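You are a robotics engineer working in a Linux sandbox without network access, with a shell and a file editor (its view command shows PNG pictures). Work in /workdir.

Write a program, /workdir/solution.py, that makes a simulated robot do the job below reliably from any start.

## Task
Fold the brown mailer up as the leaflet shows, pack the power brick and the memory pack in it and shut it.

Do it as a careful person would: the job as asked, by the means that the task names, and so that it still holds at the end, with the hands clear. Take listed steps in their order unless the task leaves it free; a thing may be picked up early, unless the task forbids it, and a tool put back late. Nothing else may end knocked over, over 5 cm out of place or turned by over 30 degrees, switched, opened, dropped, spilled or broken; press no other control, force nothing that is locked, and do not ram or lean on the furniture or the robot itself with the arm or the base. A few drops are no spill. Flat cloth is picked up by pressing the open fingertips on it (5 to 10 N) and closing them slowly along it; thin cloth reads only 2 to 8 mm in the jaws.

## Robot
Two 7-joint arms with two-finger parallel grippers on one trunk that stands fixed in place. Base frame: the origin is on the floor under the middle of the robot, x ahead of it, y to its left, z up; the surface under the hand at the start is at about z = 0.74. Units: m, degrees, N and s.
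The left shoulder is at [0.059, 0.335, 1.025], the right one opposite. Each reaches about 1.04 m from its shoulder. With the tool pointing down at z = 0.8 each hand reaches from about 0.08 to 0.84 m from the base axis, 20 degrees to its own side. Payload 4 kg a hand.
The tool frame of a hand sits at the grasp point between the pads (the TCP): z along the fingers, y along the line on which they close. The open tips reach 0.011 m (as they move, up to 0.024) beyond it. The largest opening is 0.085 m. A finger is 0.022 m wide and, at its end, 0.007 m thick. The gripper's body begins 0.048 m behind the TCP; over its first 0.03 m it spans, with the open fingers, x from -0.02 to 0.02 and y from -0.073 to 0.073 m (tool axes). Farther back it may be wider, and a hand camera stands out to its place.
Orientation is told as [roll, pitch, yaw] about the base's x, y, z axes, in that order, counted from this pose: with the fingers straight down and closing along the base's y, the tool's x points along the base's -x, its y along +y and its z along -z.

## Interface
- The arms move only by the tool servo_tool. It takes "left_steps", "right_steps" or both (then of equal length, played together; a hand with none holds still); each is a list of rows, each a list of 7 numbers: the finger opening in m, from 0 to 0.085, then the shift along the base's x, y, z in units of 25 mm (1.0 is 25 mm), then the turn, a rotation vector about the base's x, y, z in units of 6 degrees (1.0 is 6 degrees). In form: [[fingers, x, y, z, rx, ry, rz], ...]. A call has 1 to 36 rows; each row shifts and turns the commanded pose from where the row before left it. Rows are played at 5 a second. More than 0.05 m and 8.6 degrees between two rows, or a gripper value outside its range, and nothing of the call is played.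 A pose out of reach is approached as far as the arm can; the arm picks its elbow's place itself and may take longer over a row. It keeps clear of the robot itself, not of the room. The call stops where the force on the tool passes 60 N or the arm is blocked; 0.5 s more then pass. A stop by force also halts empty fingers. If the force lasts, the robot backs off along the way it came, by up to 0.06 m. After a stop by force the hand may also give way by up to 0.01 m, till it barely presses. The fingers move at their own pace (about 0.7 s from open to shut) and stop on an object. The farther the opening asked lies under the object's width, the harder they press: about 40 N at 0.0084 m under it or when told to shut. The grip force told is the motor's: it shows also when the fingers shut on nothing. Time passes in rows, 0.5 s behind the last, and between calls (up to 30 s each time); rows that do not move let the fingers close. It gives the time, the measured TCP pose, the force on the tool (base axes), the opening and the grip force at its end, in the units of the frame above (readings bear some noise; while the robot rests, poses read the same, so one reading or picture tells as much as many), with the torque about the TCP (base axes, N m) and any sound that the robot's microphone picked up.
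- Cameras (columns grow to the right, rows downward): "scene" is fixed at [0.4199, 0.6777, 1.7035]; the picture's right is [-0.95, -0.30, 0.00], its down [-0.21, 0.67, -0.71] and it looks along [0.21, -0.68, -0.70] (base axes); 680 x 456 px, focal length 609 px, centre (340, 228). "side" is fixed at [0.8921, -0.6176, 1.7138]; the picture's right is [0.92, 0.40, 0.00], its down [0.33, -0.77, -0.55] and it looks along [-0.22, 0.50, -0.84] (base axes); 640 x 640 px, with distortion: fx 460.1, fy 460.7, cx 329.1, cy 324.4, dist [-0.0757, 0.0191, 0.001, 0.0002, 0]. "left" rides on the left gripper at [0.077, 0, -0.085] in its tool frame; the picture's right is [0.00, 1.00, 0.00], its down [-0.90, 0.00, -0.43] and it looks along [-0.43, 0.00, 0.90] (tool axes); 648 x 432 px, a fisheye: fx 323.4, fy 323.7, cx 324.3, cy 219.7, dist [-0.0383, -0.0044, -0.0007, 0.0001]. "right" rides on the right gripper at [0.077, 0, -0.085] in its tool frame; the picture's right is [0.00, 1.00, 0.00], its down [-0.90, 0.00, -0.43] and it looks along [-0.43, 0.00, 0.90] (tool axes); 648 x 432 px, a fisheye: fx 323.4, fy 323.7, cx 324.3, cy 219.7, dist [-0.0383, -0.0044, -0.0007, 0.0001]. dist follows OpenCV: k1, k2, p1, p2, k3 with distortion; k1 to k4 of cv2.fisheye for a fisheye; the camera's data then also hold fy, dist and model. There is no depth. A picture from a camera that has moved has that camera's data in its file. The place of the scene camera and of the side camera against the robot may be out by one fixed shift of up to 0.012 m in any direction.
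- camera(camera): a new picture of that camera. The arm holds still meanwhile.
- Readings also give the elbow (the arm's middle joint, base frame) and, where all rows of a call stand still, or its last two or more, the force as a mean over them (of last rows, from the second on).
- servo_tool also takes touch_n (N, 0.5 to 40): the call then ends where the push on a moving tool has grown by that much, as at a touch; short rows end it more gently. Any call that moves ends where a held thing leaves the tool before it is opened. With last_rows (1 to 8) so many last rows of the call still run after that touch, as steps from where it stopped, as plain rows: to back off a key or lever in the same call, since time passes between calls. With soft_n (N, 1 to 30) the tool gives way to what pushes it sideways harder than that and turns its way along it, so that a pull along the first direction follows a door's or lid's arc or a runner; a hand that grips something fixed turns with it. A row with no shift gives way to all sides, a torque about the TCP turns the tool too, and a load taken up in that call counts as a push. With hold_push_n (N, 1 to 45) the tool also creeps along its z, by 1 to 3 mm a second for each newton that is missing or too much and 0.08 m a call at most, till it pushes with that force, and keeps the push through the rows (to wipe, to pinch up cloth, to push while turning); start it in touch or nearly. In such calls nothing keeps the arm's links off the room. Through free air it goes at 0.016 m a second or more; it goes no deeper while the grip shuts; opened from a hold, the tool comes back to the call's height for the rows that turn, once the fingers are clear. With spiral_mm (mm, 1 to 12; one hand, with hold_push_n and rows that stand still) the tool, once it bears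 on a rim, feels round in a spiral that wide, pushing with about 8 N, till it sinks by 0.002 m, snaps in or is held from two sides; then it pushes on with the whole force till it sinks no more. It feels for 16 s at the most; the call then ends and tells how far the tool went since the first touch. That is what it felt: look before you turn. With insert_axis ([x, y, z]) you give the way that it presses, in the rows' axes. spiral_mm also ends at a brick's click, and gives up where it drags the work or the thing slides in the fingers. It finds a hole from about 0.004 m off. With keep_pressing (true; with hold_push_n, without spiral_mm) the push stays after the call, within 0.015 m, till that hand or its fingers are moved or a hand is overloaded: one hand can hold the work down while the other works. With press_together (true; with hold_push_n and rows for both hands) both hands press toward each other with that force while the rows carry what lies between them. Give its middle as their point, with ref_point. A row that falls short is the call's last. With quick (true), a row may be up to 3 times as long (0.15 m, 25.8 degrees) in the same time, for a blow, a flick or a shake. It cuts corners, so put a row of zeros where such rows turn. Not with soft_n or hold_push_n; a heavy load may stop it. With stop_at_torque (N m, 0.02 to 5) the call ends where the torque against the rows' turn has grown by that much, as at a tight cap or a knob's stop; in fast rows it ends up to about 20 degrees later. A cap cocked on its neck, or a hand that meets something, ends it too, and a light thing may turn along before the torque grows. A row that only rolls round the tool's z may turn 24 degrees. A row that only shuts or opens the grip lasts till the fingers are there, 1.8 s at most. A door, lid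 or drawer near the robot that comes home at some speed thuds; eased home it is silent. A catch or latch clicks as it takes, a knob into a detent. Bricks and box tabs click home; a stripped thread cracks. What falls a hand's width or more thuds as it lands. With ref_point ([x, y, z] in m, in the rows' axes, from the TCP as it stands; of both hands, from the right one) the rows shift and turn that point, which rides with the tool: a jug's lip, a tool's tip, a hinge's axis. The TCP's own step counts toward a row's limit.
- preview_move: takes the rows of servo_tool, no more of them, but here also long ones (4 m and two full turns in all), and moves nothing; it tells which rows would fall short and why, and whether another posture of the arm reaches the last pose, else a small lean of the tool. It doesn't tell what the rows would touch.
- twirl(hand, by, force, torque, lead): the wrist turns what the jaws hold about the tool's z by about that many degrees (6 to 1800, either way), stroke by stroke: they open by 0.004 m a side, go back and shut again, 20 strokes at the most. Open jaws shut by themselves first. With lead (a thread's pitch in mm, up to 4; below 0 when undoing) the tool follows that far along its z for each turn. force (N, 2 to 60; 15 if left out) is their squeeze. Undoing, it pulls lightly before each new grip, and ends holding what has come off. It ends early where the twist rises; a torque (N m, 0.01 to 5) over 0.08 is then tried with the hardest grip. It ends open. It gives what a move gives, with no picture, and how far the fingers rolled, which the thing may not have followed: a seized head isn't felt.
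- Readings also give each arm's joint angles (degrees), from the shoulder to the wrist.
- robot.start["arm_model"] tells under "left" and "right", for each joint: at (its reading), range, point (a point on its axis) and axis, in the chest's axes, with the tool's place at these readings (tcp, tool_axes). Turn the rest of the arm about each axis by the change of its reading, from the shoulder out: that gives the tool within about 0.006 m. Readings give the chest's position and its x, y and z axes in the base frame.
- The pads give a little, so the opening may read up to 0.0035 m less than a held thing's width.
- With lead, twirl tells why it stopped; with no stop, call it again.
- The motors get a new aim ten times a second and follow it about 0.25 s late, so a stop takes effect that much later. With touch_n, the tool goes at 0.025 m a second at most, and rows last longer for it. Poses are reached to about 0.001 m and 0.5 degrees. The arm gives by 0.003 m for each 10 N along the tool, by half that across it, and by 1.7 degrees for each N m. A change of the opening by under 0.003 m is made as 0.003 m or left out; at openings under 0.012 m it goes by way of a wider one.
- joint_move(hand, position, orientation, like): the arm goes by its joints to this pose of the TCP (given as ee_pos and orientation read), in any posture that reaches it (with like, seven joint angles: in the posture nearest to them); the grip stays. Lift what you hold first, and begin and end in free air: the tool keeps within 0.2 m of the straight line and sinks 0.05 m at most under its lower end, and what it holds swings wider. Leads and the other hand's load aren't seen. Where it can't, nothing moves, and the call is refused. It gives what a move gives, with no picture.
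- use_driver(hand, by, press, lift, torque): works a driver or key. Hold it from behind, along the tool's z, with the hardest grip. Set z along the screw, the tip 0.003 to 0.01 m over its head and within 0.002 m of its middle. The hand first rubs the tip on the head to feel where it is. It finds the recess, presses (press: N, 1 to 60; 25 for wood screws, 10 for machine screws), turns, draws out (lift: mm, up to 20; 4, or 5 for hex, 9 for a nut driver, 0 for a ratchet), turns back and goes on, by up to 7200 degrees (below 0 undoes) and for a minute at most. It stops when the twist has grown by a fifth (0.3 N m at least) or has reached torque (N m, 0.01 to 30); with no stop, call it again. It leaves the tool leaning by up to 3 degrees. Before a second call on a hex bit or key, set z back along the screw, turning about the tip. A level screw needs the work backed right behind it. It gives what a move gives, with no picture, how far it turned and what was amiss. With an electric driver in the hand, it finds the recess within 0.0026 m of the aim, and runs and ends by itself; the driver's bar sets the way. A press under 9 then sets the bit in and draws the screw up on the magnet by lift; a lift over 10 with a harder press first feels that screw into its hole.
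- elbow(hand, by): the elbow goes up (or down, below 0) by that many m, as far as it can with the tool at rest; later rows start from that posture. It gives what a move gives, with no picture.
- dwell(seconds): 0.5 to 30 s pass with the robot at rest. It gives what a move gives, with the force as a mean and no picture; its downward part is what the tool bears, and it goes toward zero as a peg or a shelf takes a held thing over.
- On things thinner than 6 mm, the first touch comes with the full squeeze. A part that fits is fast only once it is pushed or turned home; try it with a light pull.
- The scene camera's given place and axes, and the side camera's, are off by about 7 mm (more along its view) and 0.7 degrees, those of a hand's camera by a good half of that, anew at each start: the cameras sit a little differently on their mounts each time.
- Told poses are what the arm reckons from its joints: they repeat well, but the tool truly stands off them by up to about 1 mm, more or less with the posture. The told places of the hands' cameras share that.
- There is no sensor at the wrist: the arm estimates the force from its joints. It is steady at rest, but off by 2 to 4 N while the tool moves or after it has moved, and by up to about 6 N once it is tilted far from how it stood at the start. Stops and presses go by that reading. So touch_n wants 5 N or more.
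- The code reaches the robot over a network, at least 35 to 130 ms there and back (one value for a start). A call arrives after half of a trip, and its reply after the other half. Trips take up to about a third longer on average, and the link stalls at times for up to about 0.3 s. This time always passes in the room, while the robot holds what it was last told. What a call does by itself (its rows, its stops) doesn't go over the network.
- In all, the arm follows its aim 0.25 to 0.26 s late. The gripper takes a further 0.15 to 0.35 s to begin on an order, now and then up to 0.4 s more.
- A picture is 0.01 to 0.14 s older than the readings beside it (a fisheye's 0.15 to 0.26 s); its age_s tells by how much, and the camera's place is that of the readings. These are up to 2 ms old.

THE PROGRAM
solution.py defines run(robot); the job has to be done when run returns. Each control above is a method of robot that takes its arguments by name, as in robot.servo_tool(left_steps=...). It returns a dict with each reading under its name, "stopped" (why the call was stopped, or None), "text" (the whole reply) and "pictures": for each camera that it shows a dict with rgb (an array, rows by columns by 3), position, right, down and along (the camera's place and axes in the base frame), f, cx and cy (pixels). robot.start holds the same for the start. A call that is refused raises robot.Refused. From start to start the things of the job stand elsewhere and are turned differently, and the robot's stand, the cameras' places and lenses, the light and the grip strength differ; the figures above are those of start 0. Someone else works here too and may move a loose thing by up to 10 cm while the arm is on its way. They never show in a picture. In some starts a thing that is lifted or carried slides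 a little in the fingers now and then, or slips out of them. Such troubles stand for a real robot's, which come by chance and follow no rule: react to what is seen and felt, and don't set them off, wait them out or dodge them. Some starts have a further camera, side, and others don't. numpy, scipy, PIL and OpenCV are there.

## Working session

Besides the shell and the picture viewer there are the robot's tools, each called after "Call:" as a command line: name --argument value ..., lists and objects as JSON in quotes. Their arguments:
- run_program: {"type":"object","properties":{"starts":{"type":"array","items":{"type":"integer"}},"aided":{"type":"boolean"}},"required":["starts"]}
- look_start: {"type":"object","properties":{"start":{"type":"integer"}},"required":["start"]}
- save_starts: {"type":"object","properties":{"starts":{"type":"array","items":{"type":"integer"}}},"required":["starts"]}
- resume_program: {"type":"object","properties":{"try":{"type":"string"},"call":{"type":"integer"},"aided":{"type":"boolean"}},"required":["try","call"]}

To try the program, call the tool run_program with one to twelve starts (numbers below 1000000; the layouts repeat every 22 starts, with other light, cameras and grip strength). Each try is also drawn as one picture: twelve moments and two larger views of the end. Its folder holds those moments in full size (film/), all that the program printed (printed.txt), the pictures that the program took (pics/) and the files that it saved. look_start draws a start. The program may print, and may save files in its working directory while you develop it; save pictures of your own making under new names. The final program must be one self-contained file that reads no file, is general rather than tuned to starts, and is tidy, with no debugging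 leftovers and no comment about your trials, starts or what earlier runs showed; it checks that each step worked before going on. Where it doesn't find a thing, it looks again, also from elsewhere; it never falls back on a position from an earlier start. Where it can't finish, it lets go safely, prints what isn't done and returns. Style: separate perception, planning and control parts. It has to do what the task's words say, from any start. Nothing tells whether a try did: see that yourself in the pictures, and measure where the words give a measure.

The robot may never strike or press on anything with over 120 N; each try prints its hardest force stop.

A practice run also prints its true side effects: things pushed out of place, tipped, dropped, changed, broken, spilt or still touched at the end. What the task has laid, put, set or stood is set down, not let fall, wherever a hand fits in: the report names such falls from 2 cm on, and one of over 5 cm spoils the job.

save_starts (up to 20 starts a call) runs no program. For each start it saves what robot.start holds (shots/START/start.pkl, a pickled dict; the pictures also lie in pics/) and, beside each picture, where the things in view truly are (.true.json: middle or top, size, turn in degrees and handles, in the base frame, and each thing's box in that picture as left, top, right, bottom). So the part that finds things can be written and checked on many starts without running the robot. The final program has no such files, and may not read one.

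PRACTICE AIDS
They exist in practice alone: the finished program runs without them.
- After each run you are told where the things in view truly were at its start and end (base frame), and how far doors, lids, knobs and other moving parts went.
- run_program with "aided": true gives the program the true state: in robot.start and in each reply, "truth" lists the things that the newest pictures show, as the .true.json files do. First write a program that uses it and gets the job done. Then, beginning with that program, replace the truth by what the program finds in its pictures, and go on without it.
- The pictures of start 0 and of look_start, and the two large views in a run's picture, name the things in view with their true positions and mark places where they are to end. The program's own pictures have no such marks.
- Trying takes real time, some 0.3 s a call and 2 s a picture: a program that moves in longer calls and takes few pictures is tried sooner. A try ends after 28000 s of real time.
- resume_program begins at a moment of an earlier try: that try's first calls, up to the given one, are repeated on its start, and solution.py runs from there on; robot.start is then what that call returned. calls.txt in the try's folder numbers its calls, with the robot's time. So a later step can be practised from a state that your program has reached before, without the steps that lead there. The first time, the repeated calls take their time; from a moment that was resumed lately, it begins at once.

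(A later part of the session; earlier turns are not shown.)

Call:
run_program --starts '[48,49,50,51,52,53,54,55,56,57,58,59]' --aided true

```text
start 48: the program ran to its end; ended at 1123 s after 437 calls; force stops 0; side effects: none; picture: runs/084_start48/film.png
truly, at the start (base frame, m): brown mailer middle [0.569, 0.202, 0.741], turned 179.0 degrees; power brick middle [0.679, 0.453, 0.752], turned 41.0 degrees; brown mailer inside top [0.569, 0.198, 0.743], turned 179.0 degrees; memory pack middle [0.586, -0.292, 0.749], turned 71.0 degrees; brown mailer right lid wing middle [0.448, 0.014, 0.741], turned to 0.0 degrees (shut 90.0, open 0.0); brown mailer lid middle [0.565, 0.012, 0.741], turned to -0.0 degrees (shut 90.0, open 0.0); brown mailer tuck flap middle [0.563, -0.078, 0.741], turned to -0.0 degrees (shut 90.0, open 0.0); brown mailer right back ear middle [0.44, 0.11, 0.741], turned to 0.0 degrees (shut 90.0, open 0.0); brown mailer back wall middle [0.567, 0.106, 0.741], turned to -0.0 degrees (shut 90.0, open 0.0); brown mailer left lid wing middle [0.682, 0.009, 0.741], turned to 0.0 degrees (shut 90.0, open 0.0); brown mailer right outer wall middle [0.432, 0.205, 0.741], turned to 0.0 degrees (shut 90.0, open 0.0); brown mailer right wall top middle [0.394, 0.206, 0.741], turned to 0.0 degrees (shut 90.0, open 0.0); brown mailer right inner wall middle [0.357, 0.206, 0.741], turned to 0.0 degrees (shut 90.0, open 0.0); brown mailer right front ear middle [0.444, 0.299, 0.741], turned to -0.0 degrees (shut 90.0, open 0.0); brown mailer left back ear middle [0.695, 0.105, 0.741], turned to 0.0 degrees (shut 90.0, open 0.0); brown mailer front wall middle [0.571, 0.297, 0.741], turned to 0.0 degrees (shut 90.0, open 0.0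)
truly, at the end (base frame, m): brown mailer middle [0.551, 0.034, 0.741], turned -90.0 degrees; power brick middle [0.561, 0.05, 0.755], turned 179.0 degrees; brown mailer inside top [0.555, 0.034, 0.743], turned -90.0 degrees; memory pack middle [0.563, -0.019, 0.752], turned -176.0 degrees; brown mailer right wall top middle [0.55, -0.066, 0.809], turned to 92.9 degrees (shut 90.0, open 0.0); brown mailer left wall top middle [0.552, 0.134, 0.809], turned to 92.5 degrees (shut 90.0, open 0.0); brown mailer right front ear middle [0.516, -0.066, 0.775], turned to 89.5 degrees (shut 90.0, open 0.0); brown mailer right outer wall middle [0.55, -0.069, 0.776], turned to 89.6 degrees (shut 90.0, open 0.0); brown mailer right lid wing middle [0.551, -0.056, 0.782], turned to 93.4 degrees (shut 90.0, open 0.0); brown mailer left front ear middle [0.517, 0.135, 0.775], turned to 89.5 degrees (shut 90.0, open 0.0); brown mailer left outer wall middle [0.552, 0.138, 0.776], turned to 89.6 degrees (shut 90.0, open 0.0); brown mailer right inner wall middle [0.55, -0.062, 0.776], turned to 86.4 degrees (shut 90.0, open 0.0); brown mailer left lid wing middle [0.552, 0.124, 0.782], turned to 94.3 degrees (shut 90.0, open 0.0); brown mailer left inner wall middle [0.552, 0.131, 0.776], turned to 86.9 degrees (shut 90.0, open 0.0); brown mailer right back ear middle [0.583, -0.066, 0.774], turned to 89.6 degrees (shut 90.0, open 0.0); brown mailer left back ear middle [0.585, 0.134, 0.774], turned to 89.6 degrees (shut 90.0, open 0.0)
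truly, parts that move: brown mailer right lid wing turns from 90 (shut) to 0 (open) degrees: 0 at the start, -1.1 to 161 on the way, 93.4 at the end; brown mailer lid turns from 90 (shut) to 0 (open) degrees: -0 at the start, -2.8 to 91.1 on the way, 91.1 at the end; brown mailer tuck flap turns from 90 (shut) to 0 (open) degrees: -0 at the start, -0 to 121.4 on the way, 88.6 at the end; brown mailer right back ear turns from 90 (shut) to 0 (open) degrees: 0 at the start, -1.1 to 152.1 on the way, 89.6 at the end; brown mailer back wall turns from 90 (shut) to 0 (open) degrees: -0 at the start, -0 to 137.1 on the way, 91.1 at the end; brown mailer left lid wing turns from 90 (shut) to 0 (open) degrees: 0 at the start, -1.7 to 162.9 on the way, 94.3 at the end; brown mailer right outer wall turns from 90 (shut) to 0 (open) degrees: 0 at the start, 0 to 93.1 on the way, 89.6 at the end; brown mailer right wall top turns from 90 (shut) to 0 (open) degrees: 0 at the start, 0 to 98.8 on the way, 92.9 at the end

start 49: the program ran to its end; ended at 1072 s after 419 calls; force stops 0; side effects: none; picture: runs/084_start49/film.png
truly, at the start (base frame, m): brown mailer middle [0.536, -0.106, 0.741], turned -113.0 degrees; power brick middle [0.656, 0.335, 0.752], turned -118.0 degrees; brown mailer inside top [0.54, -0.108, 0.743], turned -113.0 degrees; memory pack middle [0.634, -0.406, 0.749], turned 152.0 degrees; brown mailer right back ear middle [0.574, -0.26, 0.741], turned to 0.0 degrees (shut 90.0, open 0.0); brown mailer right inner wall middle [0.454, -0.301, 0.741], turned to 0.0 degrees (shut 90.0, open 0.0); brown mailer right wall top middle [0.468, -0.268, 0.741], turned to 0.0 degrees (shut 90.0, open 0.0); brown mailer right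 outer wall middle [0.483, -0.233, 0.741], turned to 0.0 degrees (shut 90.0, open 0.0); brown mailer right lid wing middle [0.666, -0.288, 0.741], turned to 0.0 degrees (shut 90.0, open 0.0); brown mailer right front ear middle [0.4, -0.188, 0.741], turned to -0.0 degrees (shut 90.0, open 0.0); brown mailer back wall middle [0.624, -0.143, 0.741], turned to -0.0 degrees (shut 90.0, open 0.0); brown mailer left front ear middle [0.498, 0.048, 0.741], turned to -0.0 degrees (shut 90.0, open 0.0); brown mailer lid middle [0.711, -0.179, 0.741], turned to -0.0 degrees (shut 90.0, open 0.0); brown mailer left wall top middle [0.603, 0.055, 0.741], turned to 0.0 degrees (shut 90.0, open 0.0); brown mailer left outer wall middle [0.589, 0.021, 0.741], turned to 0.0 degrees (shut 90.0, open 0.0); brown mailer front wall middle [0.448, -0.069, 0.741], turned to 0.0 degrees (shut 90.0, open 0.0)
truly, at the end (base frame, m): brown mailer middle [0.558, 0.038, 0.741], turned -90.0 degrees; power brick middle [0.566, 0.057, 0.755], turned 0.0 degrees; brown mailer inside top [0.562, 0.038, 0.743], turned -90.0 degrees; memory pack middle [0.57, -0.014, 0.752], turned -175.0 degrees; brown mailer right wall top middle [0.558, -0.062, 0.809], turned to 92.6 degrees (shut 90.0, open 0.0); brown mailer left wall top middle [0.558, 0.138, 0.809], turned to 91.7 degrees (shut 90.0, open 0.0); brown mailer right front ear middle [0.523, -0.062, 0.775], turned to 89.5 degrees (shut 90.0, open 0.0); brown mailer right outer wall middle [0.558, -0.065, 0.776], turned to 89.6 degrees (shut 90.0, open 0.0); brown mailer left front ear middle [0.524, 0.139, 0.775], turned to 89.5 degrees (shut 90.0, open 0.0); brown mailer right lid wing middle [0.558, -0.052, 0.782], turned to 94.5 degrees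 (shut 90.0, open 0.0); brown mailer left outer wall middle [0.558, 0.142, 0.776], turned to 89.6 degrees (shut 90.0, open 0.0); brown mailer right inner wall middle [0.558, -0.058, 0.776], turned to 86.8 degrees (shut 90.0, open 0.0); brown mailer left lid wing middle [0.559, 0.129, 0.782], turned to 93.1 degrees (shut 90.0, open 0.0); brown mailer left inner wall middle [0.558, 0.135, 0.776], turned to 87.7 degrees (shut 90.0, open 0.0); brown mailer right back ear middle [0.591, -0.062, 0.774], turned to 89.6 degrees (shut 90.0, open 0.0); brown mailer left back ear middle [0.592, 0.138, 0.774], turned to 89.6 degrees (shut 90.0, open 0.0)
truly, parts that move: brown mailer right back ear turns from 90 (shut) to 0 (open) degrees: 0 at the start, -1.1 to 151.4 on the way, 89.6 at the end; brown mailer right inner wall turns from 90 (shut) to 0 (open) degrees: 0 at the start, 0 to 110.4 on the way, 86.8 at the end; brown mailer right wall top turns from 90 (shut) to 0 (open) degrees: 0 at the start, 0 to 99.1 on the way, 92.6 at the end; brown mailer right outer wall turns from 90 (shut) to 0 (open) degrees: 0 at the start, 0 to 93.1 on the way, 89.6 at the end; brown mailer right lid wing turns from 90 (shut) to 0 (open) degrees: 0 at the start, 0 to 161.7 on the way, 94.5 at the end; brown mailer right front ear turns from 90 (shut) to 0 (open) degrees: -0 at the start, -2.7 to 146.3 on the way, 89.5 at the end; brown mailer back wall turns from 90 (shut) to 0 (open) degrees: -0 at the start, -0 to 136.9 on the way, 91.1 at the end; brown mailer left front ear turns from 90 (shut) to 0 (open) degrees: -0 at the start, -2.7 to 148.4 on the way, 89.5 at the end

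start 50: the program ran to its end; ended at 1263 s after 507 calls; force stops 0; side effects: none; picture: runs/084_start50/film.png
truly, at the start (base frame, m): brown mailer middle [0.483, 0.045, 0.741], turned -122.0 degrees; power brick middle [0.698, 0.312, 0.752], turned 180.0 degrees; brown mailer inside top [0.486, 0.042, 0.743], turned -122.0 degrees; memory pack middle [0.569, -0.351, 0.749], turned 84.0 degrees; brown mailer right lid wing middle [0.582, -0.156, 0.741], turned to 0.0 degrees (shut 90.0, open 0.0); brown mailer right back ear middle [0.495, -0.113, 0.741], turned to 0.0 degrees (shut 90.0, open 0.0); brown mailer left front ear middle [0.47, 0.203, 0.741], turned to -0.0 degrees (shut 90.0, open 0.0); brown mailer front wall middle [0.402, 0.095, 0.741], turned to 0.0 degrees (shut 90.0, open 0.0); brown mailer right inner wall middle [0.371, -0.135, 0.741], turned to 0.0 degrees (shut 90.0, open 0.0); brown mailer right wall top middle [0.39, -0.104, 0.741], turned to 0.0 degrees (shut 90.0, open 0.0); brown mailer left outer wall middle [0.555, 0.161, 0.741], turned to 0.0 degrees (shut 90.0, open 0.0); brown mailer right outer wall middle [0.41, -0.072, 0.741], turned to 0.0 degrees (shut 90.0, open 0.0); brown mailer left wall top middle [0.575, 0.193, 0.741], turned to 0.0 degrees (shut 90.0, open 0.0); brown mailer left inner wall middle [0.595, 0.224, 0.741], turned to 0.0 degrees (shut 90.0, open 0.0); brown mailer lid middle [0.644, -0.056, 0.741], turned to -0.0 degrees (shut 90.0, open 0.0); brown mailer back wall middle [0.564, -0.006, 0.741], turned to -0.0 degrees (shut 90.0, open 0.0)
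truly, at the end (base frame, m): brown mailer middle [0.545, 0.031, 0.741], turned -91.0 degrees; power brick middle [0.553, 0.051, 0.755], turned -1.0 degrees; brown mailer inside top [0.549, 0.031, 0.743], turned -91.0 degrees; memory pack middle [0.556, -0.02, 0.752], turned -176.0 degrees; brown mailer right wall top middle [0.543, -0.069, 0.809], turned to 91.1 degrees (shut 90.0, open 0.0); brown mailer left wall top middle [0.548, 0.131, 0.809], turned to 90.8 degrees (shut 90.0, open 0.0); brown mailer right front ear middle [0.508, -0.068, 0.775], turned to 89.5 degrees (shut 90.0, open 0.0); brown mailer right outer wall middle [0.543, -0.072, 0.776], turned to 89.6 degrees (shut 90.0, open 0.0); brown mailer right lid wing middle [0.544, -0.059, 0.782], turned to 95.0 degrees (shut 90.0, open 0.0); brown mailer left front ear middle [0.513, 0.132, 0.775], turned to 89.5 degrees (shut 90.0, open 0.0); brown mailer right inner wall middle [0.543, -0.065, 0.776], turned to 88.3 degrees (shut 90.0, open 0.0); brown mailer left outer wall middle [0.548, 0.135, 0.776], turned to 89.6 degrees (shut 90.0, open 0.0); brown mailer left lid wing middle [0.548, 0.122, 0.782], turned to 92.0 degrees (shut 90.0, open 0.0); brown mailer left inner wall middle [0.547, 0.128, 0.776], turned to 88.6 degrees (shut 90.0, open 0.0); brown mailer right back ear middle [0.576, -0.07, 0.774], turned to 89.6 degrees (shut 90.0, open 0.0); brown mailer left back ear middle [0.581, 0.13, 0.774], turned to 89.6 degrees (shut 90.0, open 0.0)
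truly, parts that move: brown mailer right lid wing turns from 90 (shut) to 0 (open) degrees: 0 at the start, 0 to 162.7 on the way, 95 at the end; brown mailer right back ear turns from 90 (shut) to 0 (open) degrees: 0 at the start, -1.1 to 150.1 on the way, 89.6 at the end; brown mailer left front ear turns from 90 (shut) to 0 (open) degrees: -0 at the start, -2.4 to 147.4 on the way, 89.5 at the end; brown mailer front wall turns from 90 (shut) to 0 (open) degrees: 0 at the start, 0 to 135.6 on the way, 89.2 at the end; brown mailer right inner wall turns from 90 (shut) to 0 (open) degrees: 0 at the start, 0 to 112.4 on the way, 88.3 at the end; brown mailer right wall top turns from 90 (shut) to 0 (open) degrees: 0 at the start, 0 to 99.5 on the way, 91.1 at the end; brown mailer left outer wall turns from 90 (shut) to 0 (open) degrees: 0 at the start, -0.1 to 90.4 on the way, 89.6 at the end; brown mailer right outer wall turns from 90 (shut) to 0 (open) degrees: 0 at the start, 0 to 93.1 on the way, 89.6 at the end

start 51: the program ran to its end; ended at 1052 s after 410 calls; force stops 0; side effects: none; picture: runs/084_start51/film.png
truly, at the start (base frame, m): brown mailer middle [0.597, -0.016, 0.741], turned -84.0 degrees; power brick middle [0.829, 0.24, 0.752], turned 134.0 degrees; brown mailer inside top [0.601, -0.016, 0.743], turned -84.0 degrees; memory pack middle [0.737, -0.381, 0.749], turned -16.0 degrees; brown mailer right inner wall middle [0.619, -0.227, 0.741], turned to 0.0 degrees (shut 90.0, open 0.0); brown mailer right wall top middle [0.615, -0.19, 0.741], turned to 0.0 degrees (shut 90.0, open 0.0); brown mailer right front ear middle [0.516, -0.153, 0.741], turned to -0.0 degrees (shut 90.0, open 0.0); brown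 mailer right outer wall middle [0.611, -0.153, 0.741], turned to 0.0 degrees (shut 90.0, open 0.0); brown mailer right back ear middle [0.704, -0.133, 0.741], turned to 0.0 degrees (shut 90.0, open 0.0); brown mailer front wall middle [0.502, -0.026, 0.741], turned to 0.0 degrees (shut 90.0, open 0.0); brown mailer back wall middle [0.692, -0.006, 0.741], turned to -0.0 degrees (shut 90.0, open 0.0); brown mailer right lid wing middle [0.798, -0.113, 0.741], turned to 0.0 degrees (shut 90.0, open 0.0); brown mailer lid middle [0.785, 0.003, 0.741], turned to -0.0 degrees (shut 90.0, open 0.0); brown mailer left front ear middle [0.49, 0.101, 0.741], turned to -0.0 degrees (shut 90.0, open 0.0)
truly, at the end (base frame, m): brown mailer middle [0.562, 0.037, 0.741], turned -89.0 degrees; power brick middle [0.566, 0.056, 0.755], turned -180.0 degrees; memory pack middle [0.571, -0.014, 0.752], turned 6.0 degrees; brown mailer right wall top middle [0.563, -0.063, 0.809], turned to 92.1 degrees (shut 90.0, open 0.0); brown mailer left wall top middle [0.561, 0.138, 0.809], turned to 92.1 degrees (shut 90.0, open 0.0); brown mailer right front ear middle [0.529, -0.063, 0.775], turned to 89.5 degrees (shut 90.0, open 0.0); brown mailer right outer wall middle [0.563, -0.066, 0.776], turned to 89.6 degrees (shut 90.0, open 0.0); brown mailer right lid wing middle [0.564, -0.054, 0.782], turned to 90.9 degrees (shut 90.0, open 0.0); brown mailer left front ear middle [0.527, 0.137, 0.775], turned to 89.5 degrees (shut 90.0, open 0.0); brown mailer right inner wall middle [0.563, -0.059, 0.776], turned to 87.3 degrees (shut 90.0, open 0.0); brown mailer left outer wall middle [0.561, 0.141, 0.776], turned to 89.6 degrees (shut 90.0, open 0.0); brown mailer left lid wing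 middle [0.562, 0.13, 0.782], turned to 89.3 degrees (shut 90.0, open 0.0); brown mailer left inner wall middle [0.561, 0.134, 0.776], turned to 87.3 degrees (shut 90.0, open 0.0); brown mailer right back ear middle [0.597, -0.062, 0.774], turned to 89.6 degrees (shut 90.0, open 0.0); brown mailer left back ear middle [0.594, 0.138, 0.774], turned to 89.6 degrees (shut 90.0, open 0.0); brown mailer lid middle [0.562, 0.037, 0.807], turned to 91.1 degrees (shut 90.0, open 0.0)
truly, parts that move: brown mailer right inner wall turns from 90 (shut) to 0 (open) degrees: 0 at the start, 0 to 108.8 on the way, 87.3 at the end; brown mailer right wall top turns from 90 (shut) to 0 (open) degrees: 0 at the start, 0 to 99 on the way, 92.1 at the end; brown mailer right front ear turns from 90 (shut) to 0 (open) degrees: -0 at the start, -0.3 to 150 on the way, 89.5 at the end; brown mailer right outer wall turns from 90 (shut) to 0 (open) degrees: 0 at the start, 0 to 93.5 on the way, 89.6 at the end; brown mailer right back ear turns from 90 (shut) to 0 (open) degrees: 0 at the start, -1.1 to 149.3 on the way, 89.6 at the end; brown mailer front wall turns from 90 (shut) to 0 (open) degrees: 0 at the start, 0 to 134.2 on the way, 89.2 at the end; brown mailer back wall turns from 90 (shut) to 0 (open) degrees: -0 at the start, -0 to 137 on the way, 91.1 at the end; brown mailer right lid wing turns from 90 (shut) to 0 (open) degrees: 0 at the start, -1 to 156.7 on the way, 90.9 at the end

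start 52: the program ran to its end; ended at 1054 s after 416 calls; force stops 0; side effects: none; picture: runs/084_start52/film.png
truly, at the start (base frame, m): brown mailer middle [0.56, 0.138, 0.741], turned -127.0 degrees; power brick middle [0.789, 0.353, 0.752], turned 98.0 degrees; brown mailer inside top [0.563, 0.136, 0.743], turned -127.0 degrees; memory pack middle [0.716, -0.258, 0.749], turned -50.0 degrees; brown mailer left front ear middle [0.562, 0.297, 0.741], turned to -0.0 degrees (shut 90.0, open 0.0); brown mailer left wall top middle [0.666, 0.278, 0.741], turned to 0.0 degrees (shut 90.0, open 0.0); brown mailer left inner wall middle [0.688, 0.307, 0.741], turned to 0.0 degrees (shut 90.0, open 0.0); brown mailer left outer wall middle [0.643, 0.248, 0.741], turned to 0.0 degrees (shut 90.0, open 0.0); brown mailer right inner wall middle [0.432, -0.03, 0.741], turned to 0.0 degrees (shut 90.0, open 0.0); brown mailer front wall middle [0.484, 0.196, 0.741], turned to 0.0 degrees (shut 90.0, open 0.0); brown mailer right wall top middle [0.454, -0.001, 0.741], turned to 0.0 degrees (shut 90.0, open 0.0); brown mailer right outer wall middle [0.477, 0.029, 0.741], turned to 0.0 degrees (shut 90.0, open 0.0); brown mailer right back ear middle [0.558, -0.02, 0.741], turned to 0.0 degrees (shut 90.0, open 0.0); brown mailer right lid wing middle [0.64, -0.07, 0.741], turned to 0.0 degrees (shut 90.0, open 0.0); brown mailer left back ear middle [0.712, 0.183, 0.741], turned to 0.0 degrees (shut 90.0, open 0.0); brown mailer right front ear middle [0.408, 0.094, 0.741], turned to -0.0 degrees (shut 90.0, open 0.0)
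truly, at the end (base frame, m): brown mailer middle [0.543, 0.061, 0.741], turned -91.0 degrees; power brick middle [0.544, 0.077, 0.755], turned 180.0 degrees; brown mailer inside top [0.547, 0.061, 0.743], turned -91.0 degrees; memory pack middle [0.547, 0.007, 0.752], turned 4.0 degrees; brown mailer right wall top middle [0.542, -0.039, 0.809], turned to 91.7 degrees (shut 90.0, open 0.0); brown mailer left wall top middle [0.544, 0.161, 0.809], turned to 92.6 degrees (shut 90.0, open 0.0); brown mailer right front ear middle [0.507, -0.039, 0.775], turned to 89.5 degrees (shut 90.0, open 0.0); brown mailer left front ear middle [0.509, 0.161, 0.775], turned to 89.5 degrees (shut 90.0, open 0.0); brown mailer right outer wall middle [0.542, -0.043, 0.776], turned to 89.6 degrees (shut 90.0, open 0.0); brown mailer right lid wing middle [0.543, -0.031, 0.782], turned to 89.7 degrees (shut 90.0, open 0.0); brown mailer left outer wall middle [0.544, 0.164, 0.776], turned to 89.6 degrees (shut 90.0, open 0.0); brown mailer left lid wing middle [0.544, 0.153, 0.782], turned to 90.6 degrees (shut 90.0, open 0.0); brown mailer right inner wall middle [0.542, -0.036, 0.776], turned to 87.7 degrees (shut 90.0, open 0.0); brown mailer left inner wall middle [0.544, 0.157, 0.776], turned to 86.8 degrees (shut 90.0, open 0.0); brown mailer right back ear middle [0.575, -0.04, 0.774], turned to 89.6 degrees (shut 90.0, open 0.0); brown mailer left back ear middle [0.577, 0.161, 0.774], turned to 89.6 degrees (shut 90.0, open 0.0)
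truly, parts that move: brown mailer left front ear turns from 90 (shut) to 0 (open) degrees: -0 at the start, -0 to 150.6 on the way, 89.5 at the end; brown mailer left wall top turns from 90 (shut) to 0 (open) degrees: 0 at the start, 0 to 98.7 on the way, 92.6 at the end; brown mailer left inner wall turns from 90 (shut) to 0 (open) degrees: 0 at the start, 0 to 108.8 on the way, 86.8 at the end; brown mailer left outer wall turns from 90 (shut) to 0 (open) degrees: 0 at the start, -0.1 to 90.4 on the way, 89.6 at the end; brown mailer right inner wall turns from 90 (shut) to 0 (open) degrees: 0 at the start, 0 to 109.5 on the way, 87.7 at the end; brown mailer front wall turns from 90 (shut) to 0 (open) degrees: 0 at the start, 0 to 133.8 on the way, 89.2 at the end; brown mailer right wall top turns from 90 (shut) to 0 (open) degrees: 0 at the start, 0 to 98.2 on the way, 91.7 at the end; brown mailer right outer wall turns from 90 (shut) to 0 (open) degrees: 0 at the start, 0 to 93.6 on the way, 89.6 at the end

start 53: the program ran to its end; ended at 1038 s after 421 calls; force stops 0; side effects: none; picture: runs/084_start53/film.png
truly, at the start (base frame, m): brown mailer middle [0.446, -0.004, 0.741], turned -76.0 degrees; power brick middle [0.637, 0.251, 0.752], turned -157.0 degrees; brown mailer inside top [0.45, -0.003, 0.743], turned -76.0 degrees; memory pack middle [0.629, -0.268, 0.749], turned 5.0 degrees; brown mailer left back ear middle [0.507, 0.142, 0.741], turned to 0.0 degrees (shut 90.0, open 0.0); brown mailer left wall top middle [0.404, 0.166, 0.741], turned to 0.0 degrees (shut 90.0, open 0.0); brown mailer left inner wall middle [0.395, 0.201, 0.741], turned to 0.0 degrees (shut 90.0, open 0.0); brown mailer left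 lid wing middle [0.602, 0.156, 0.741], turned to 0.0 degrees (shut 90.0, open 0.0); brown mailer left outer wall middle [0.413, 0.129, 0.741], turned to 0.0 degrees (shut 90.0, open 0.0); brown mailer right inner wall middle [0.497, -0.209, 0.741], turned to 0.0 degrees (shut 90.0, open 0.0); brown mailer right wall top middle [0.489, -0.174, 0.741], turned to 0.0 degrees (shut 90.0, open 0.0); brown mailer back wall middle [0.539, 0.019, 0.741], turned to -0.0 degrees (shut 90.0, open 0.0); brown mailer right outer wall middle [0.48, -0.137, 0.741], turned to 0.0 degrees (shut 90.0, open 0.0); brown mailer left front ear middle [0.324, 0.097, 0.741], turned to -0.0 degrees (shut 90.0, open 0.0); brown mailer lid middle [0.63, 0.042, 0.741], turned to -0.0 degrees (shut 90.0, open 0.0); brown mailer right front ear middle [0.386, -0.151, 0.741], turned to -0.0 degrees (shut 90.0, open 0.0)
truly, at the end (base frame, m): brown mailer middle [0.55, 0.032, 0.741], turned -89.0 degrees; power brick middle [0.553, 0.045, 0.755], turned 1.0 degrees; brown mailer inside top [0.554, 0.032, 0.743], turned -89.0 degrees; memory pack middle [0.557, -0.024, 0.752], turned -175.0 degrees; brown mailer left wall top middle [0.548, 0.132, 0.81], turned to 89.8 degrees (shut 90.0, open 0.0); brown mailer right wall top middle [0.551, -0.069, 0.809], turned to 91.9 degrees (shut 90.0, open 0.0); brown mailer left front ear middle [0.514, 0.131, 0.775], turned to 89.5 degrees (shut 90.0, open 0.0); brown mailer right front ear middle [0.517, -0.069, 0.775], turned to 89.5 degrees (shut 90.0, open 0.0); brown mailer left outer wall middle [0.548, 0.135, 0.776], turned to 89.6 degrees (shut 90.0, open 0.0); brown mailer left lid wing middle [0.549, 0.123, 0.782], turned to 90.9 degrees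 (shut 90.0, open 0.0); brown mailer right lid wing middle [0.552, -0.061, 0.782], turned to 89.1 degrees (shut 90.0, open 0.0); brown mailer right outer wall middle [0.551, -0.072, 0.776], turned to 89.6 degrees (shut 90.0, open 0.0); brown mailer left inner wall middle [0.548, 0.128, 0.776], turned to 89.6 degrees (shut 90.0, open 0.0); brown mailer right inner wall middle [0.551, -0.065, 0.776], turned to 87.5 degrees (shut 90.0, open 0.0); brown mailer left back ear middle [0.582, 0.132, 0.774], turned to 89.6 degrees (shut 90.0, open 0.0); brown mailer right back ear middle [0.585, -0.068, 0.774], turned to 89.6 degrees (shut 90.0, open 0.0)
truly, parts that move: brown mailer left back ear turns from 90 (shut) to 0 (open) degrees: 0 at the start, -3.6 to 151.3 on the way, 89.6 at the end; brown mailer left wall top turns from 90 (shut) to 0 (open) degrees: 0 at the start, 0 to 99.1 on the way, 89.8 at the end; brown mailer left inner wall turns from 90 (shut) to 0 (open) degrees: 0 at the start, 0 to 108.7 on the way, 89.6 at the end; brown mailer left lid wing turns from 90 (shut) to 0 (open) degrees: 0 at the start, -1.4 to 156.9 on the way, 90.9 at the end; brown mailer left outer wall turns from 90 (shut) to 0 (open) degrees: 0 at the start, -0.1 to 90.4 on the way, 89.6 at the end; brown mailer right inner wall turns from 90 (shut) to 0 (open) degrees: 0 at the start, 0 to 109.5 on the way, 87.5 at the end; brown mailer right wall top turns from 90 (shut) to 0 (open) degrees: 0 at the start, 0 to 98.1 on the way, 91.9 at the end; brown mailer back wall turns from 90 (shut) to 0 (open) degrees: -0 at the start, -0 to 137 on the way, 91.1 at the end

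start 54: the program ran to its end; ended at 1118 s after 441 calls; force stops 0; side effects: none; picture: runs/084_start54/film.png
truly, at the start (base frame, m): brown mailer middle [0.574, -0.013, 0.741], turned 121.0 degrees; power brick middle [0.669, 0.404, 0.752], turned -76.0 degrees; brown mailer inside top [0.571, -0.015, 0.743], turned 121.0 degrees; memory pack middle [0.831, -0.333, 0.749], turned 69.0 degrees; brown mailer right inner wall middle [0.465, 0.168, 0.741], turned to 0.0 degrees (shut 90.0, open 0.0); brown mailer right wall top middle [0.484, 0.137, 0.741], turned to 0.0 degrees (shut 90.0, open 0.0); brown mailer right outer wall middle [0.503, 0.105, 0.741], turned to 0.0 degrees (shut 90.0, open 0.0); brown mailer right front ear middle [0.589, 0.145, 0.741], turned to -0.0 degrees (shut 90.0, open 0.0); brown mailer lid middle [0.412, -0.111, 0.741], turned to -0.0 degrees (shut 90.0, open 0.0); brown mailer left lid wing middle [0.472, -0.212, 0.741], turned to 0.0 degrees (shut 90.0, open 0.0); brown mailer tuck flap middle [0.334, -0.158, 0.741], turned to -0.0 degrees (shut 90.0, open 0.0); brown mailer back wall middle [0.492, -0.063, 0.741], turned to -0.0 degrees (shut 90.0, open 0.0); brown mailer left back ear middle [0.559, -0.171, 0.741], turned to 0.0 degrees (shut 90.0, open 0.0); brown mailer right back ear middle [0.428, 0.047, 0.741], turned to 0.0 degrees (shut 90.0, open 0.0); brown mailer right lid wing middle [0.351, -0.011, 0.741], turned to 0.0 degrees (shut 90.0, open 0.0); brown mailer left outer wall middle [0.645, -0.131, 0.741], turned to -0.0 degrees (shut 90.0, open 0.0)
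truly, at the end (base frame, m): brown mailer middle [0.551, 0.059, 0.741], turned -88.0 degrees; power brick middle [0.559, 0.073, 0.755], turned 2.0 degrees; brown mailer inside top [0.555, 0.06, 0.743], turned -88.0 degrees; memory pack middle [0.565, 0.003, 0.752], turned -172.0 degrees; brown mailer left wall top middle [0.548, 0.16, 0.809], turned to 93.1 degrees (shut 90.0, open 0.0); brown mailer right wall top middle [0.554, -0.041, 0.809], turned to 90.5 degrees (shut 90.0, open 0.0); brown mailer left front ear middle [0.514, 0.159, 0.775], turned to 89.5 degrees (shut 90.0, open 0.0); brown mailer left outer wall middle [0.548, 0.163, 0.776], turned to 89.6 degrees (shut 90.0, open 0.0); brown mailer left lid wing middle [0.549, 0.15, 0.782], turned to 93.2 degrees (shut 90.0, open 0.0); brown mailer right front ear middle [0.52, -0.042, 0.775], turned to 89.5 degrees (shut 90.0, open 0.0); brown mailer left inner wall middle [0.548, 0.156, 0.776], turned to 86.3 degrees (shut 90.0, open 0.0); brown mailer right lid wing middle [0.554, -0.032, 0.782], turned to 90.4 degrees (shut 90.0, open 0.0); brown mailer right outer wall middle [0.554, -0.044, 0.776], turned to 89.6 degrees (shut 90.0, open 0.0); brown mailer right inner wall middle [0.554, -0.037, 0.776], turned to 88.9 degrees (shut 90.0, open 0.0); brown mailer left back ear middle [0.581, 0.16, 0.774], turned to 89.6 degrees (shut 90.0, open 0.0); brown mailer right back ear middle [0.587, -0.04, 0.774], turned to 89.6 degrees (shut 90.0, open 0.0)
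truly, parts that move: brown mailer right inner wall turns from 90 (shut) to 0 (open) degrees: 0 at the start, 0 to 109.7 on the way, 88.9 at the end; brown mailer right wall top turns from 90 (shut) to 0 (open) degrees: 0 at the start, 0 to 98.8 on the way, 90.5 at the end; brown mailer right outer wall turns from 90 (shut) to 0 (open) degrees: 0 at the start, 0 to 93.2 on the way, 89.6 at the end; brown mailer right front ear turns from 90 (shut) to 0 (open) degrees: -0 at the start, -1.3 to 147.3 on the way, 89.5 at the end; brown mailer lid turns from 90 (shut) to 0 (open) degrees: -0 at the start, -3 to 90.7 on the way, 90.7 at the end; brown mailer left lid wing turns from 90 (shut) to 0 (open) degrees: 0 at the start, -0.8 to 160.1 on the way, 93.2 at the end; brown mailer tuck flap turns from 90 (shut) to 0 (open) degrees: -0 at the start, -0 to 118.1 on the way, 89 at the end; brown mailer back wall turns from 90 (shut) to 0 (open) degrees: -0 at the start, -0 to 137 on the way, 91.1 at the end

start 55: the program ran to its end; ended at 1114 s after 426 calls; force stops 0; side effects: none; picture: runs/084_start55/film.png
truly, at the start (base frame, m): brown mailer middle [0.599, 0.021, 0.741], turned -81.0 degrees; power brick middle [0.644, 0.355, 0.752], turned -165.0 degrees; brown mailer inside top [0.603, 0.022, 0.743], turned -81.0 degrees; memory pack middle [0.923, -0.275, 0.749], turned -131.0 degrees; brown mailer left inner wall middle [0.564, 0.23, 0.741], turned to 0.0 degrees (shut 90.0, open 0.0); brown mailer left wall top middle [0.57, 0.193, 0.741], turned to 0.0 degrees (shut 90.0, open 0.0); brown mailer left front ear middle [0.485, 0.131, 0.741], turned to -0.0 degrees (shut 90.0, open 0.0); brown mailer left outer wall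 middle [0.576, 0.157, 0.741], turned to 0.0 degrees (shut 90.0, open 0.0); brown mailer left back ear middle [0.671, 0.162, 0.741], turned to 0.0 degrees (shut 90.0, open 0.0); brown mailer front wall middle [0.505, 0.005, 0.741], turned to 0.0 degrees (shut 90.0, open 0.0); brown mailer back wall middle [0.693, 0.036, 0.741], turned to -0.0 degrees (shut 90.0, open 0.0); brown mailer left lid wing middle [0.767, 0.168, 0.741], turned to 0.0 degrees (shut 90.0, open 0.0); brown mailer lid middle [0.786, 0.052, 0.741], turned to -0.0 degrees (shut 90.0, open 0.0); brown mailer right front ear middle [0.526, -0.12, 0.741], turned to -0.0 degrees (shut 90.0, open 0.0)
truly, at the end (base frame, m): brown mailer middle [0.57, 0.034, 0.741], turned -88.0 degrees; power brick middle [0.579, 0.049, 0.755], turned -178.0 degrees; brown mailer inside top [0.574, 0.035, 0.743], turned -88.0 degrees; memory pack middle [0.585, -0.021, 0.752], turned -173.0 degrees; brown mailer left wall top middle [0.567, 0.135, 0.809], turned to 92.7 degrees (shut 90.0, open 0.0); brown mailer right wall top middle [0.574, -0.066, 0.809], turned to 90.6 degrees (shut 90.0, open 0.0); brown mailer left front ear middle [0.533, 0.133, 0.775], turned to 89.5 degrees (shut 90.0, open 0.0); brown mailer left outer wall middle [0.567, 0.138, 0.776], turned to 89.6 degrees (shut 90.0, open 0.0); brown mailer left lid wing middle [0.568, 0.125, 0.782], turned to 92.7 degrees (shut 90.0, open 0.0); brown mailer right front ear middle [0.54, -0.067, 0.775], turned to 89.5 degrees (shut 90.0, open 0.0); brown mailer left inner wall middle [0.567, 0.131, 0.776], turned to 86.7 degrees (shut 90.0, open 0.0); brown mailer right outer wall middle [0.574, -0.069, 0.776], turned to 89.6 degrees (shut 90.0, open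 0.0); brown mailer right lid wing middle [0.574, -0.057, 0.782], turned to 91.7 degrees (shut 90.0, open 0.0); brown mailer right inner wall middle [0.574, -0.062, 0.776], turned to 88.8 degrees (shut 90.0, open 0.0); brown mailer left back ear middle [0.6, 0.136, 0.774], turned to 89.6 degrees (shut 90.0, open 0.0); brown mailer right back ear middle [0.607, -0.065, 0.774], turned to 89.6 degrees (shut 90.0, open 0.0)
truly, parts that move: brown mailer left inner wall turns from 90 (shut) to 0 (open) degrees: 0 at the start, 0 to 110.3 on the way, 86.7 at the end; brown mailer left wall top turns from 90 (shut) to 0 (open) degrees: 0 at the start, 0 to 99.8 on the way, 92.7 at the end; brown mailer left front ear turns from 90 (shut) to 0 (open) degrees: -0 at the start, -2 to 148.4 on the way, 89.5 at the end; brown mailer left outer wall turns from 90 (shut) to 0 (open) degrees: 0 at the start, -0.1 to 90.4 on the way, 89.6 at the end; brown mailer left back ear turns from 90 (shut) to 0 (open) degrees: 0 at the start, -3.7 to 159.5 on the way, 89.6 at the end; brown mailer front wall turns from 90 (shut) to 0 (open) degrees: 0 at the start, 0 to 135.4 on the way, 89.2 at the end; brown mailer back wall turns from 90 (shut) to 0 (open) degrees: -0 at the start, -0 to 137.1 on the way, 91.1 at the end; brown mailer left lid wing turns from 90 (shut) to 0 (open) degrees: 0 at the start, -0.9 to 160.4 on the way, 92.7 at the end

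start 56: the program ran to its end; ended at 1119 s after 436 calls; force stops 0; side effects: none; picture: runs/084_start56/film.png
truly, at the start (base frame, m): brown mailer middle [0.523, 0.04, 0.741], turned -88.0 degrees; power brick middle [0.686, 0.352, 0.752], turned -131.0 degrees; brown mailer inside top [0.527, 0.04, 0.743], turned -88.0 degrees; memory pack middle [0.709, -0.197, 0.749], turned -4.0 degrees; brown mailer left inner wall middle [0.517, 0.251, 0.741], turned to 0.0 degrees (shut 90.0, open 0.0); brown mailer left wall top middle [0.518, 0.215, 0.741], turned to 0.0 degrees (shut 90.0, open 0.0); brown mailer left outer wall middle [0.519, 0.177, 0.741], turned to 0.0 degrees (shut 90.0, open 0.0); brown mailer left front ear middle [0.425, 0.164, 0.741], turned to -0.0 degrees (shut 90.0, open 0.0); brown mailer left back ear middle [0.614, 0.17, 0.741], turned to 0.0 degrees (shut 90.0, open 0.0); brown mailer right front ear middle [0.433, -0.091, 0.741], turned to -0.0 degrees (shut 90.0, open 0.0); brown mailer right inner wall middle [0.53, -0.172, 0.741], turned to 0.0 degrees (shut 90.0, open 0.0); brown mailer right wall top middle [0.529, -0.135, 0.741], turned to 0.0 degrees (shut 90.0, open 0.0); brown mailer right outer wall middle [0.528, -0.098, 0.741], turned to 0.0 degrees (shut 90.0, open 0.0); brown mailer front wall middle [0.428, 0.037, 0.741], turned to 0.0 degrees (shut 90.0, open 0.0); brown mailer left lid wing middle [0.71, 0.163, 0.741], turned to 0.0 degrees (shut 90.0, open 0.0); brown mailer back wall middle [0.619, 0.043, 0.741], turned to -0.0 degrees (shut 90.0, open 0.0)
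truly, at the end (base frame, m): brown mailer middle [0.553, 0.035, 0.741], turned -90.0 degrees; power brick middle [0.562, 0.051, 0.755], turned 1.0 degrees; brown mailer inside top [0.557, 0.035, 0.743], turned -90.0 degrees; memory pack middle [0.564, -0.02, 0.752], turned -175.0 degrees; brown mailer right wall top middle [0.552, -0.065, 0.809], turned to 92.5 degrees (shut 90.0, open 0.0); brown mailer left wall top middle [0.553, 0.135, 0.809], turned to 92.9 degrees (shut 90.0, open 0.0); brown mailer left front ear middle [0.519, 0.136, 0.775], turned to 89.5 degrees (shut 90.0, open 0.0); brown mailer right front ear middle [0.518, -0.065, 0.775], turned to 89.5 degrees (shut 90.0, open 0.0); brown mailer right outer wall middle [0.552, -0.068, 0.776], turned to 89.6 degrees (shut 90.0, open 0.0); brown mailer left outer wall middle [0.553, 0.139, 0.776], turned to 89.6 degrees (shut 90.0, open 0.0); brown mailer left lid wing middle [0.554, 0.126, 0.782], turned to 92.6 degrees (shut 90.0, open 0.0); brown mailer right lid wing middle [0.553, -0.055, 0.782], turned to 93.7 degrees (shut 90.0, open 0.0); brown mailer right inner wall middle [0.552, -0.061, 0.776], turned to 86.9 degrees (shut 90.0, open 0.0); brown mailer left inner wall middle [0.553, 0.132, 0.776], turned to 86.5 degrees (shut 90.0, open 0.0); brown mailer right back ear middle [0.585, -0.065, 0.774], turned to 89.6 degrees (shut 90.0, open 0.0); brown mailer left back ear middle [0.587, 0.135, 0.774], turned to 89.6 degrees (shut 90.0, open 0.0)
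truly, parts that move: brown mailer left inner wall turns from 90 (shut) to 0 (open) degrees: 0 at the start, 0 to 108.9 on the way, 86.5 at the end; brown mailer left wall top turns from 90 (shut) to 0 (open) degrees: 0 at the start, 0 to 98.3 on the way, 92.9 at the end; brown mailer left outer wall turns from 90 (shut) to 0 (open) degrees: 0 at the start, -0.1 to 90.4 on the way, 89.6 at the end; brown mailer left front ear turns from 90 (shut) to 0 (open) degrees: -0 at the start, -3.5 to 150.4 on the way, 89.5 at the end; brown mailer left back ear turns from 90 (shut) to 0 (open) degrees: 0 at the start, -3.5 to 151.2 on the way, 89.6 at the end; brown mailer right front ear turns from 90 (shut) to 0 (open) degrees: -0 at the start, -3.5 to 141.6 on the way, 89.5 at the end; brown mailer right inner wall turns from 90 (shut) to 0 (open) degrees: 0 at the start, 0 to 109.4 on the way, 86.9 at the end; brown mailer right wall top turns from 90 (shut) to 0 (open) degrees: 0 at the start, 0 to 98.2 on the way, 92.5 at the end

start 57: the program ran to its end; ended at 1035 s after 400 calls; force stops 0; side effects: none; picture: runs/084_start57/film.png
truly, at the start (base frame, m): brown mailer middle [0.566, 0.066, 0.741], turned -131.0 degrees; power brick middle [0.646, 0.382, 0.752], turned -108.0 degrees; brown mailer inside top [0.569, 0.064, 0.743], turned -131.0 degrees; memory pack middle [0.813, -0.275, 0.749], turned -63.0 degrees; brown mailer left front ear middle [0.579, 0.224, 0.741], turned to -0.0 degrees (shut 90.0, open 0.0); brown mailer front wall middle [0.494, 0.129, 0.741], turned to 0.0 degrees (shut 90.0, open 0.0); brown mailer left outer wall middle [0.657, 0.17, 0.741], turned to 0.0 degrees (shut 90.0, open 0.0); brown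 mailer left wall top middle [0.681, 0.198, 0.741], turned to 0.0 degrees (shut 90.0, open 0.0); brown mailer right front ear middle [0.411, 0.032, 0.741], turned to -0.0 degrees (shut 90.0, open 0.0); brown mailer left inner wall middle [0.705, 0.226, 0.741], turned to 0.0 degrees (shut 90.0, open 0.0); brown mailer left back ear middle [0.721, 0.1, 0.741], turned to 0.0 degrees (shut 90.0, open 0.0); brown mailer right outer wall middle [0.476, -0.037, 0.741], turned to 0.0 degrees (shut 90.0, open 0.0); brown mailer back wall middle [0.638, 0.003, 0.741], turned to -0.0 degrees (shut 90.0, open 0.0); brown mailer right wall top middle [0.451, -0.065, 0.741], turned to 0.0 degrees (shut 90.0, open 0.0); brown mailer right back ear middle [0.553, -0.092, 0.741], turned to 0.0 degrees (shut 90.0, open 0.0); brown mailer right inner wall middle [0.427, -0.093, 0.741], turned to 0.0 degrees (shut 90.0, open 0.0)
truly, at the end (base frame, m): brown mailer middle [0.545, 0.029, 0.741], turned -94.0 degrees; power brick middle [0.555, 0.045, 0.755], turned -5.0 degrees; brown mailer inside top [0.549, 0.029, 0.743], turned -94.0 degrees; memory pack middle [0.532, -0.025, 0.752], turned -6.0 degrees; brown mailer right wall top middle [0.539, -0.071, 0.809], turned to 93.2 degrees (shut 90.0, open 0.0); brown mailer left wall top middle [0.551, 0.129, 0.809], turned to 92.8 degrees (shut 90.0, open 0.0); brown mailer left front ear middle [0.517, 0.131, 0.775], turned to 89.5 degrees (shut 90.0, open 0.0); brown mailer right front ear middle [0.504, -0.068, 0.775], turned to 89.5 degrees (shut 90.0, open 0.0); brown mailer right outer wall middle [0.538, -0.074, 0.776], turned to 89.6 degrees (shut 90.0, open 0.0); brown mailer right lid wing middle [0.54, -0.062, 0.782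], turned to 92.3 degrees (shut 90.0, open 0.0); brown mailer left outer wall middle [0.551, 0.133, 0.776], turned to 89.6 degrees (shut 90.0, open 0.0); brown mailer right inner wall middle [0.539, -0.067, 0.776], turned to 86.2 degrees (shut 90.0, open 0.0); brown mailer left lid wing middle [0.551, 0.12, 0.782], turned to 93.2 degrees (shut 90.0, open 0.0); brown mailer left inner wall middle [0.551, 0.125, 0.776], turned to 86.6 degrees (shut 90.0, open 0.0); brown mailer right back ear middle [0.572, -0.073, 0.774], turned to 89.6 degrees (shut 90.0, open 0.0); brown mailer left back ear middle [0.584, 0.127, 0.774], turned to 89.6 degrees (shut 90.0, open 0.0)
truly, parts that move: brown mailer left front ear turns from 90 (shut) to 0 (open) degrees: -0 at the start, -0.3 to 150.4 on the way, 89.5 at the end; brown mailer front wall turns from 90 (shut) to 0 (open) degrees: 0 at the start, 0 to 134.2 on the way, 89.2 at the end; brown mailer left outer wall turns from 90 (shut) to 0 (open) degrees: 0 at the start, -0.1 to 90.4 on the way, 89.6 at the end; brown mailer left wall top turns from 90 (shut) to 0 (open) degrees: 0 at the start, 0 to 98.9 on the way, 92.8 at the end; brown mailer right front ear turns from 90 (shut) to 0 (open) degrees: -0 at the start, -0.3 to 147 on the way, 89.5 at the end; brown mailer left inner wall turns from 90 (shut) to 0 (open) degrees: 0 at the start, 0 to 108.8 on the way, 86.6 at the end; brown mailer left back ear turns from 90 (shut) to 0 (open) degrees: 0 at the start, -3.6 to 152.3 on the way, 89.6 at the end; brown mailer right outer wall turns from 90 (shut) to 0 (open) degrees: 0 at the start, 0 to 93.3 on the way, 89.6 at the end
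Trying again: the right hand does not hold what it should

start 58: the program ran to its end; ended at 1193 s after 465 calls; force stops 0; side effects: none; picture: runs/084_start58/film.png
truly, at the start (base frame, m): brown mailer middle [0.557, 0.087, 0.741], turned -69.0 degrees; power brick middle [0.634, 0.39, 0.752], turned -59.0 degrees; brown mailer inside top [0.561, 0.088, 0.743], turned -69.0 degrees; memory pack middle [0.699, -0.349, 0.749], turned 80.0 degrees; brown mailer left back ear middle [0.598, 0.24, 0.741], turned to 0.0 degrees (shut 90.0, open 0.0); brown mailer left wall top middle [0.493, 0.249, 0.741], turned to 0.0 degrees (shut 90.0, open 0.0); brown mailer left inner wall middle [0.479, 0.284, 0.741], turned to 0.0 degrees (shut 90.0, open 0.0); brown mailer left outer wall middle [0.507, 0.215, 0.741], turned to 0.0 degrees (shut 90.0, open 0.0); brown mailer left lid wing middle [0.691, 0.265, 0.741], turned to 0.0 degrees (shut 90.0, open 0.0); brown mailer right front ear middle [0.516, -0.067, 0.741], turned to -0.0 degrees (shut 90.0, open 0.0); brown mailer right wall top middle [0.621, -0.076, 0.741], turned to 0.0 degrees (shut 90.0, open 0.0); brown mailer right inner wall middle [0.634, -0.11, 0.741], turned to 0.0 degrees (shut 90.0, open 0.0); brown mailer right outer wall middle [0.607, -0.041, 0.741], turned to 0.0 degrees (shut 90.0, open 0.0); brown mailer left front ear middle [0.423, 0.171, 0.741], turned to -0.0 degrees (shut 90.0, open 0.0); brown mailer back wall middle [0.646, 0.122, 0.741], turned to -0.0 degrees (shut 90.0, open 0.0); brown mailer lid middle [0.733, 0.156, 0.741], turned to -0.0 degrees (shut 90.0, open 0.0)
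truly, at the end (base frame, m): brown mailer middle [0.555, 0.058, 0.741], turned -95.0 degrees; power brick middle [0.562, 0.074, 0.755], turned -5.0 degrees; brown mailer inside top [0.559, 0.057, 0.743], turned -95.0 degrees; memory pack middle [0.559, 0.003, 0.752], turned 179.0 degrees; brown mailer right wall top middle [0.547, -0.042, 0.809], turned to 92.7 degrees (shut 90.0, open 0.0); brown mailer left wall top middle [0.564, 0.157, 0.809], turned to 92.5 degrees (shut 90.0, open 0.0); brown mailer right front ear middle [0.513, -0.039, 0.775], turned to 89.5 degrees (shut 90.0, open 0.0); brown mailer right outer wall middle [0.547, -0.046, 0.776], turned to 89.6 degrees (shut 90.0, open 0.0); brown mailer right lid wing middle [0.549, -0.033, 0.782], turned to 91.6 degrees (shut 90.0, open 0.0); brown mailer left front ear middle [0.529, 0.16, 0.775], turned to 89.5 degrees (shut 90.0, open 0.0); brown mailer right inner wall middle [0.548, -0.038, 0.776], turned to 86.7 degrees (shut 90.0, open 0.0); brown mailer left outer wall middle [0.564, 0.161, 0.776], turned to 89.6 degrees (shut 90.0, open 0.0); brown mailer left lid wing middle [0.564, 0.148, 0.782], turned to 92.6 degrees (shut 90.0, open 0.0); brown mailer left inner wall middle [0.563, 0.154, 0.776], turned to 86.8 degrees (shut 90.0, open 0.0); brown mailer right back ear middle [0.58, -0.045, 0.774], turned to 89.6 degrees (shut 90.0, open 0.0); brown mailer left back ear middle [0.597, 0.155, 0.774], turned to 89.6 degrees (shut 90.0, open 0.0)
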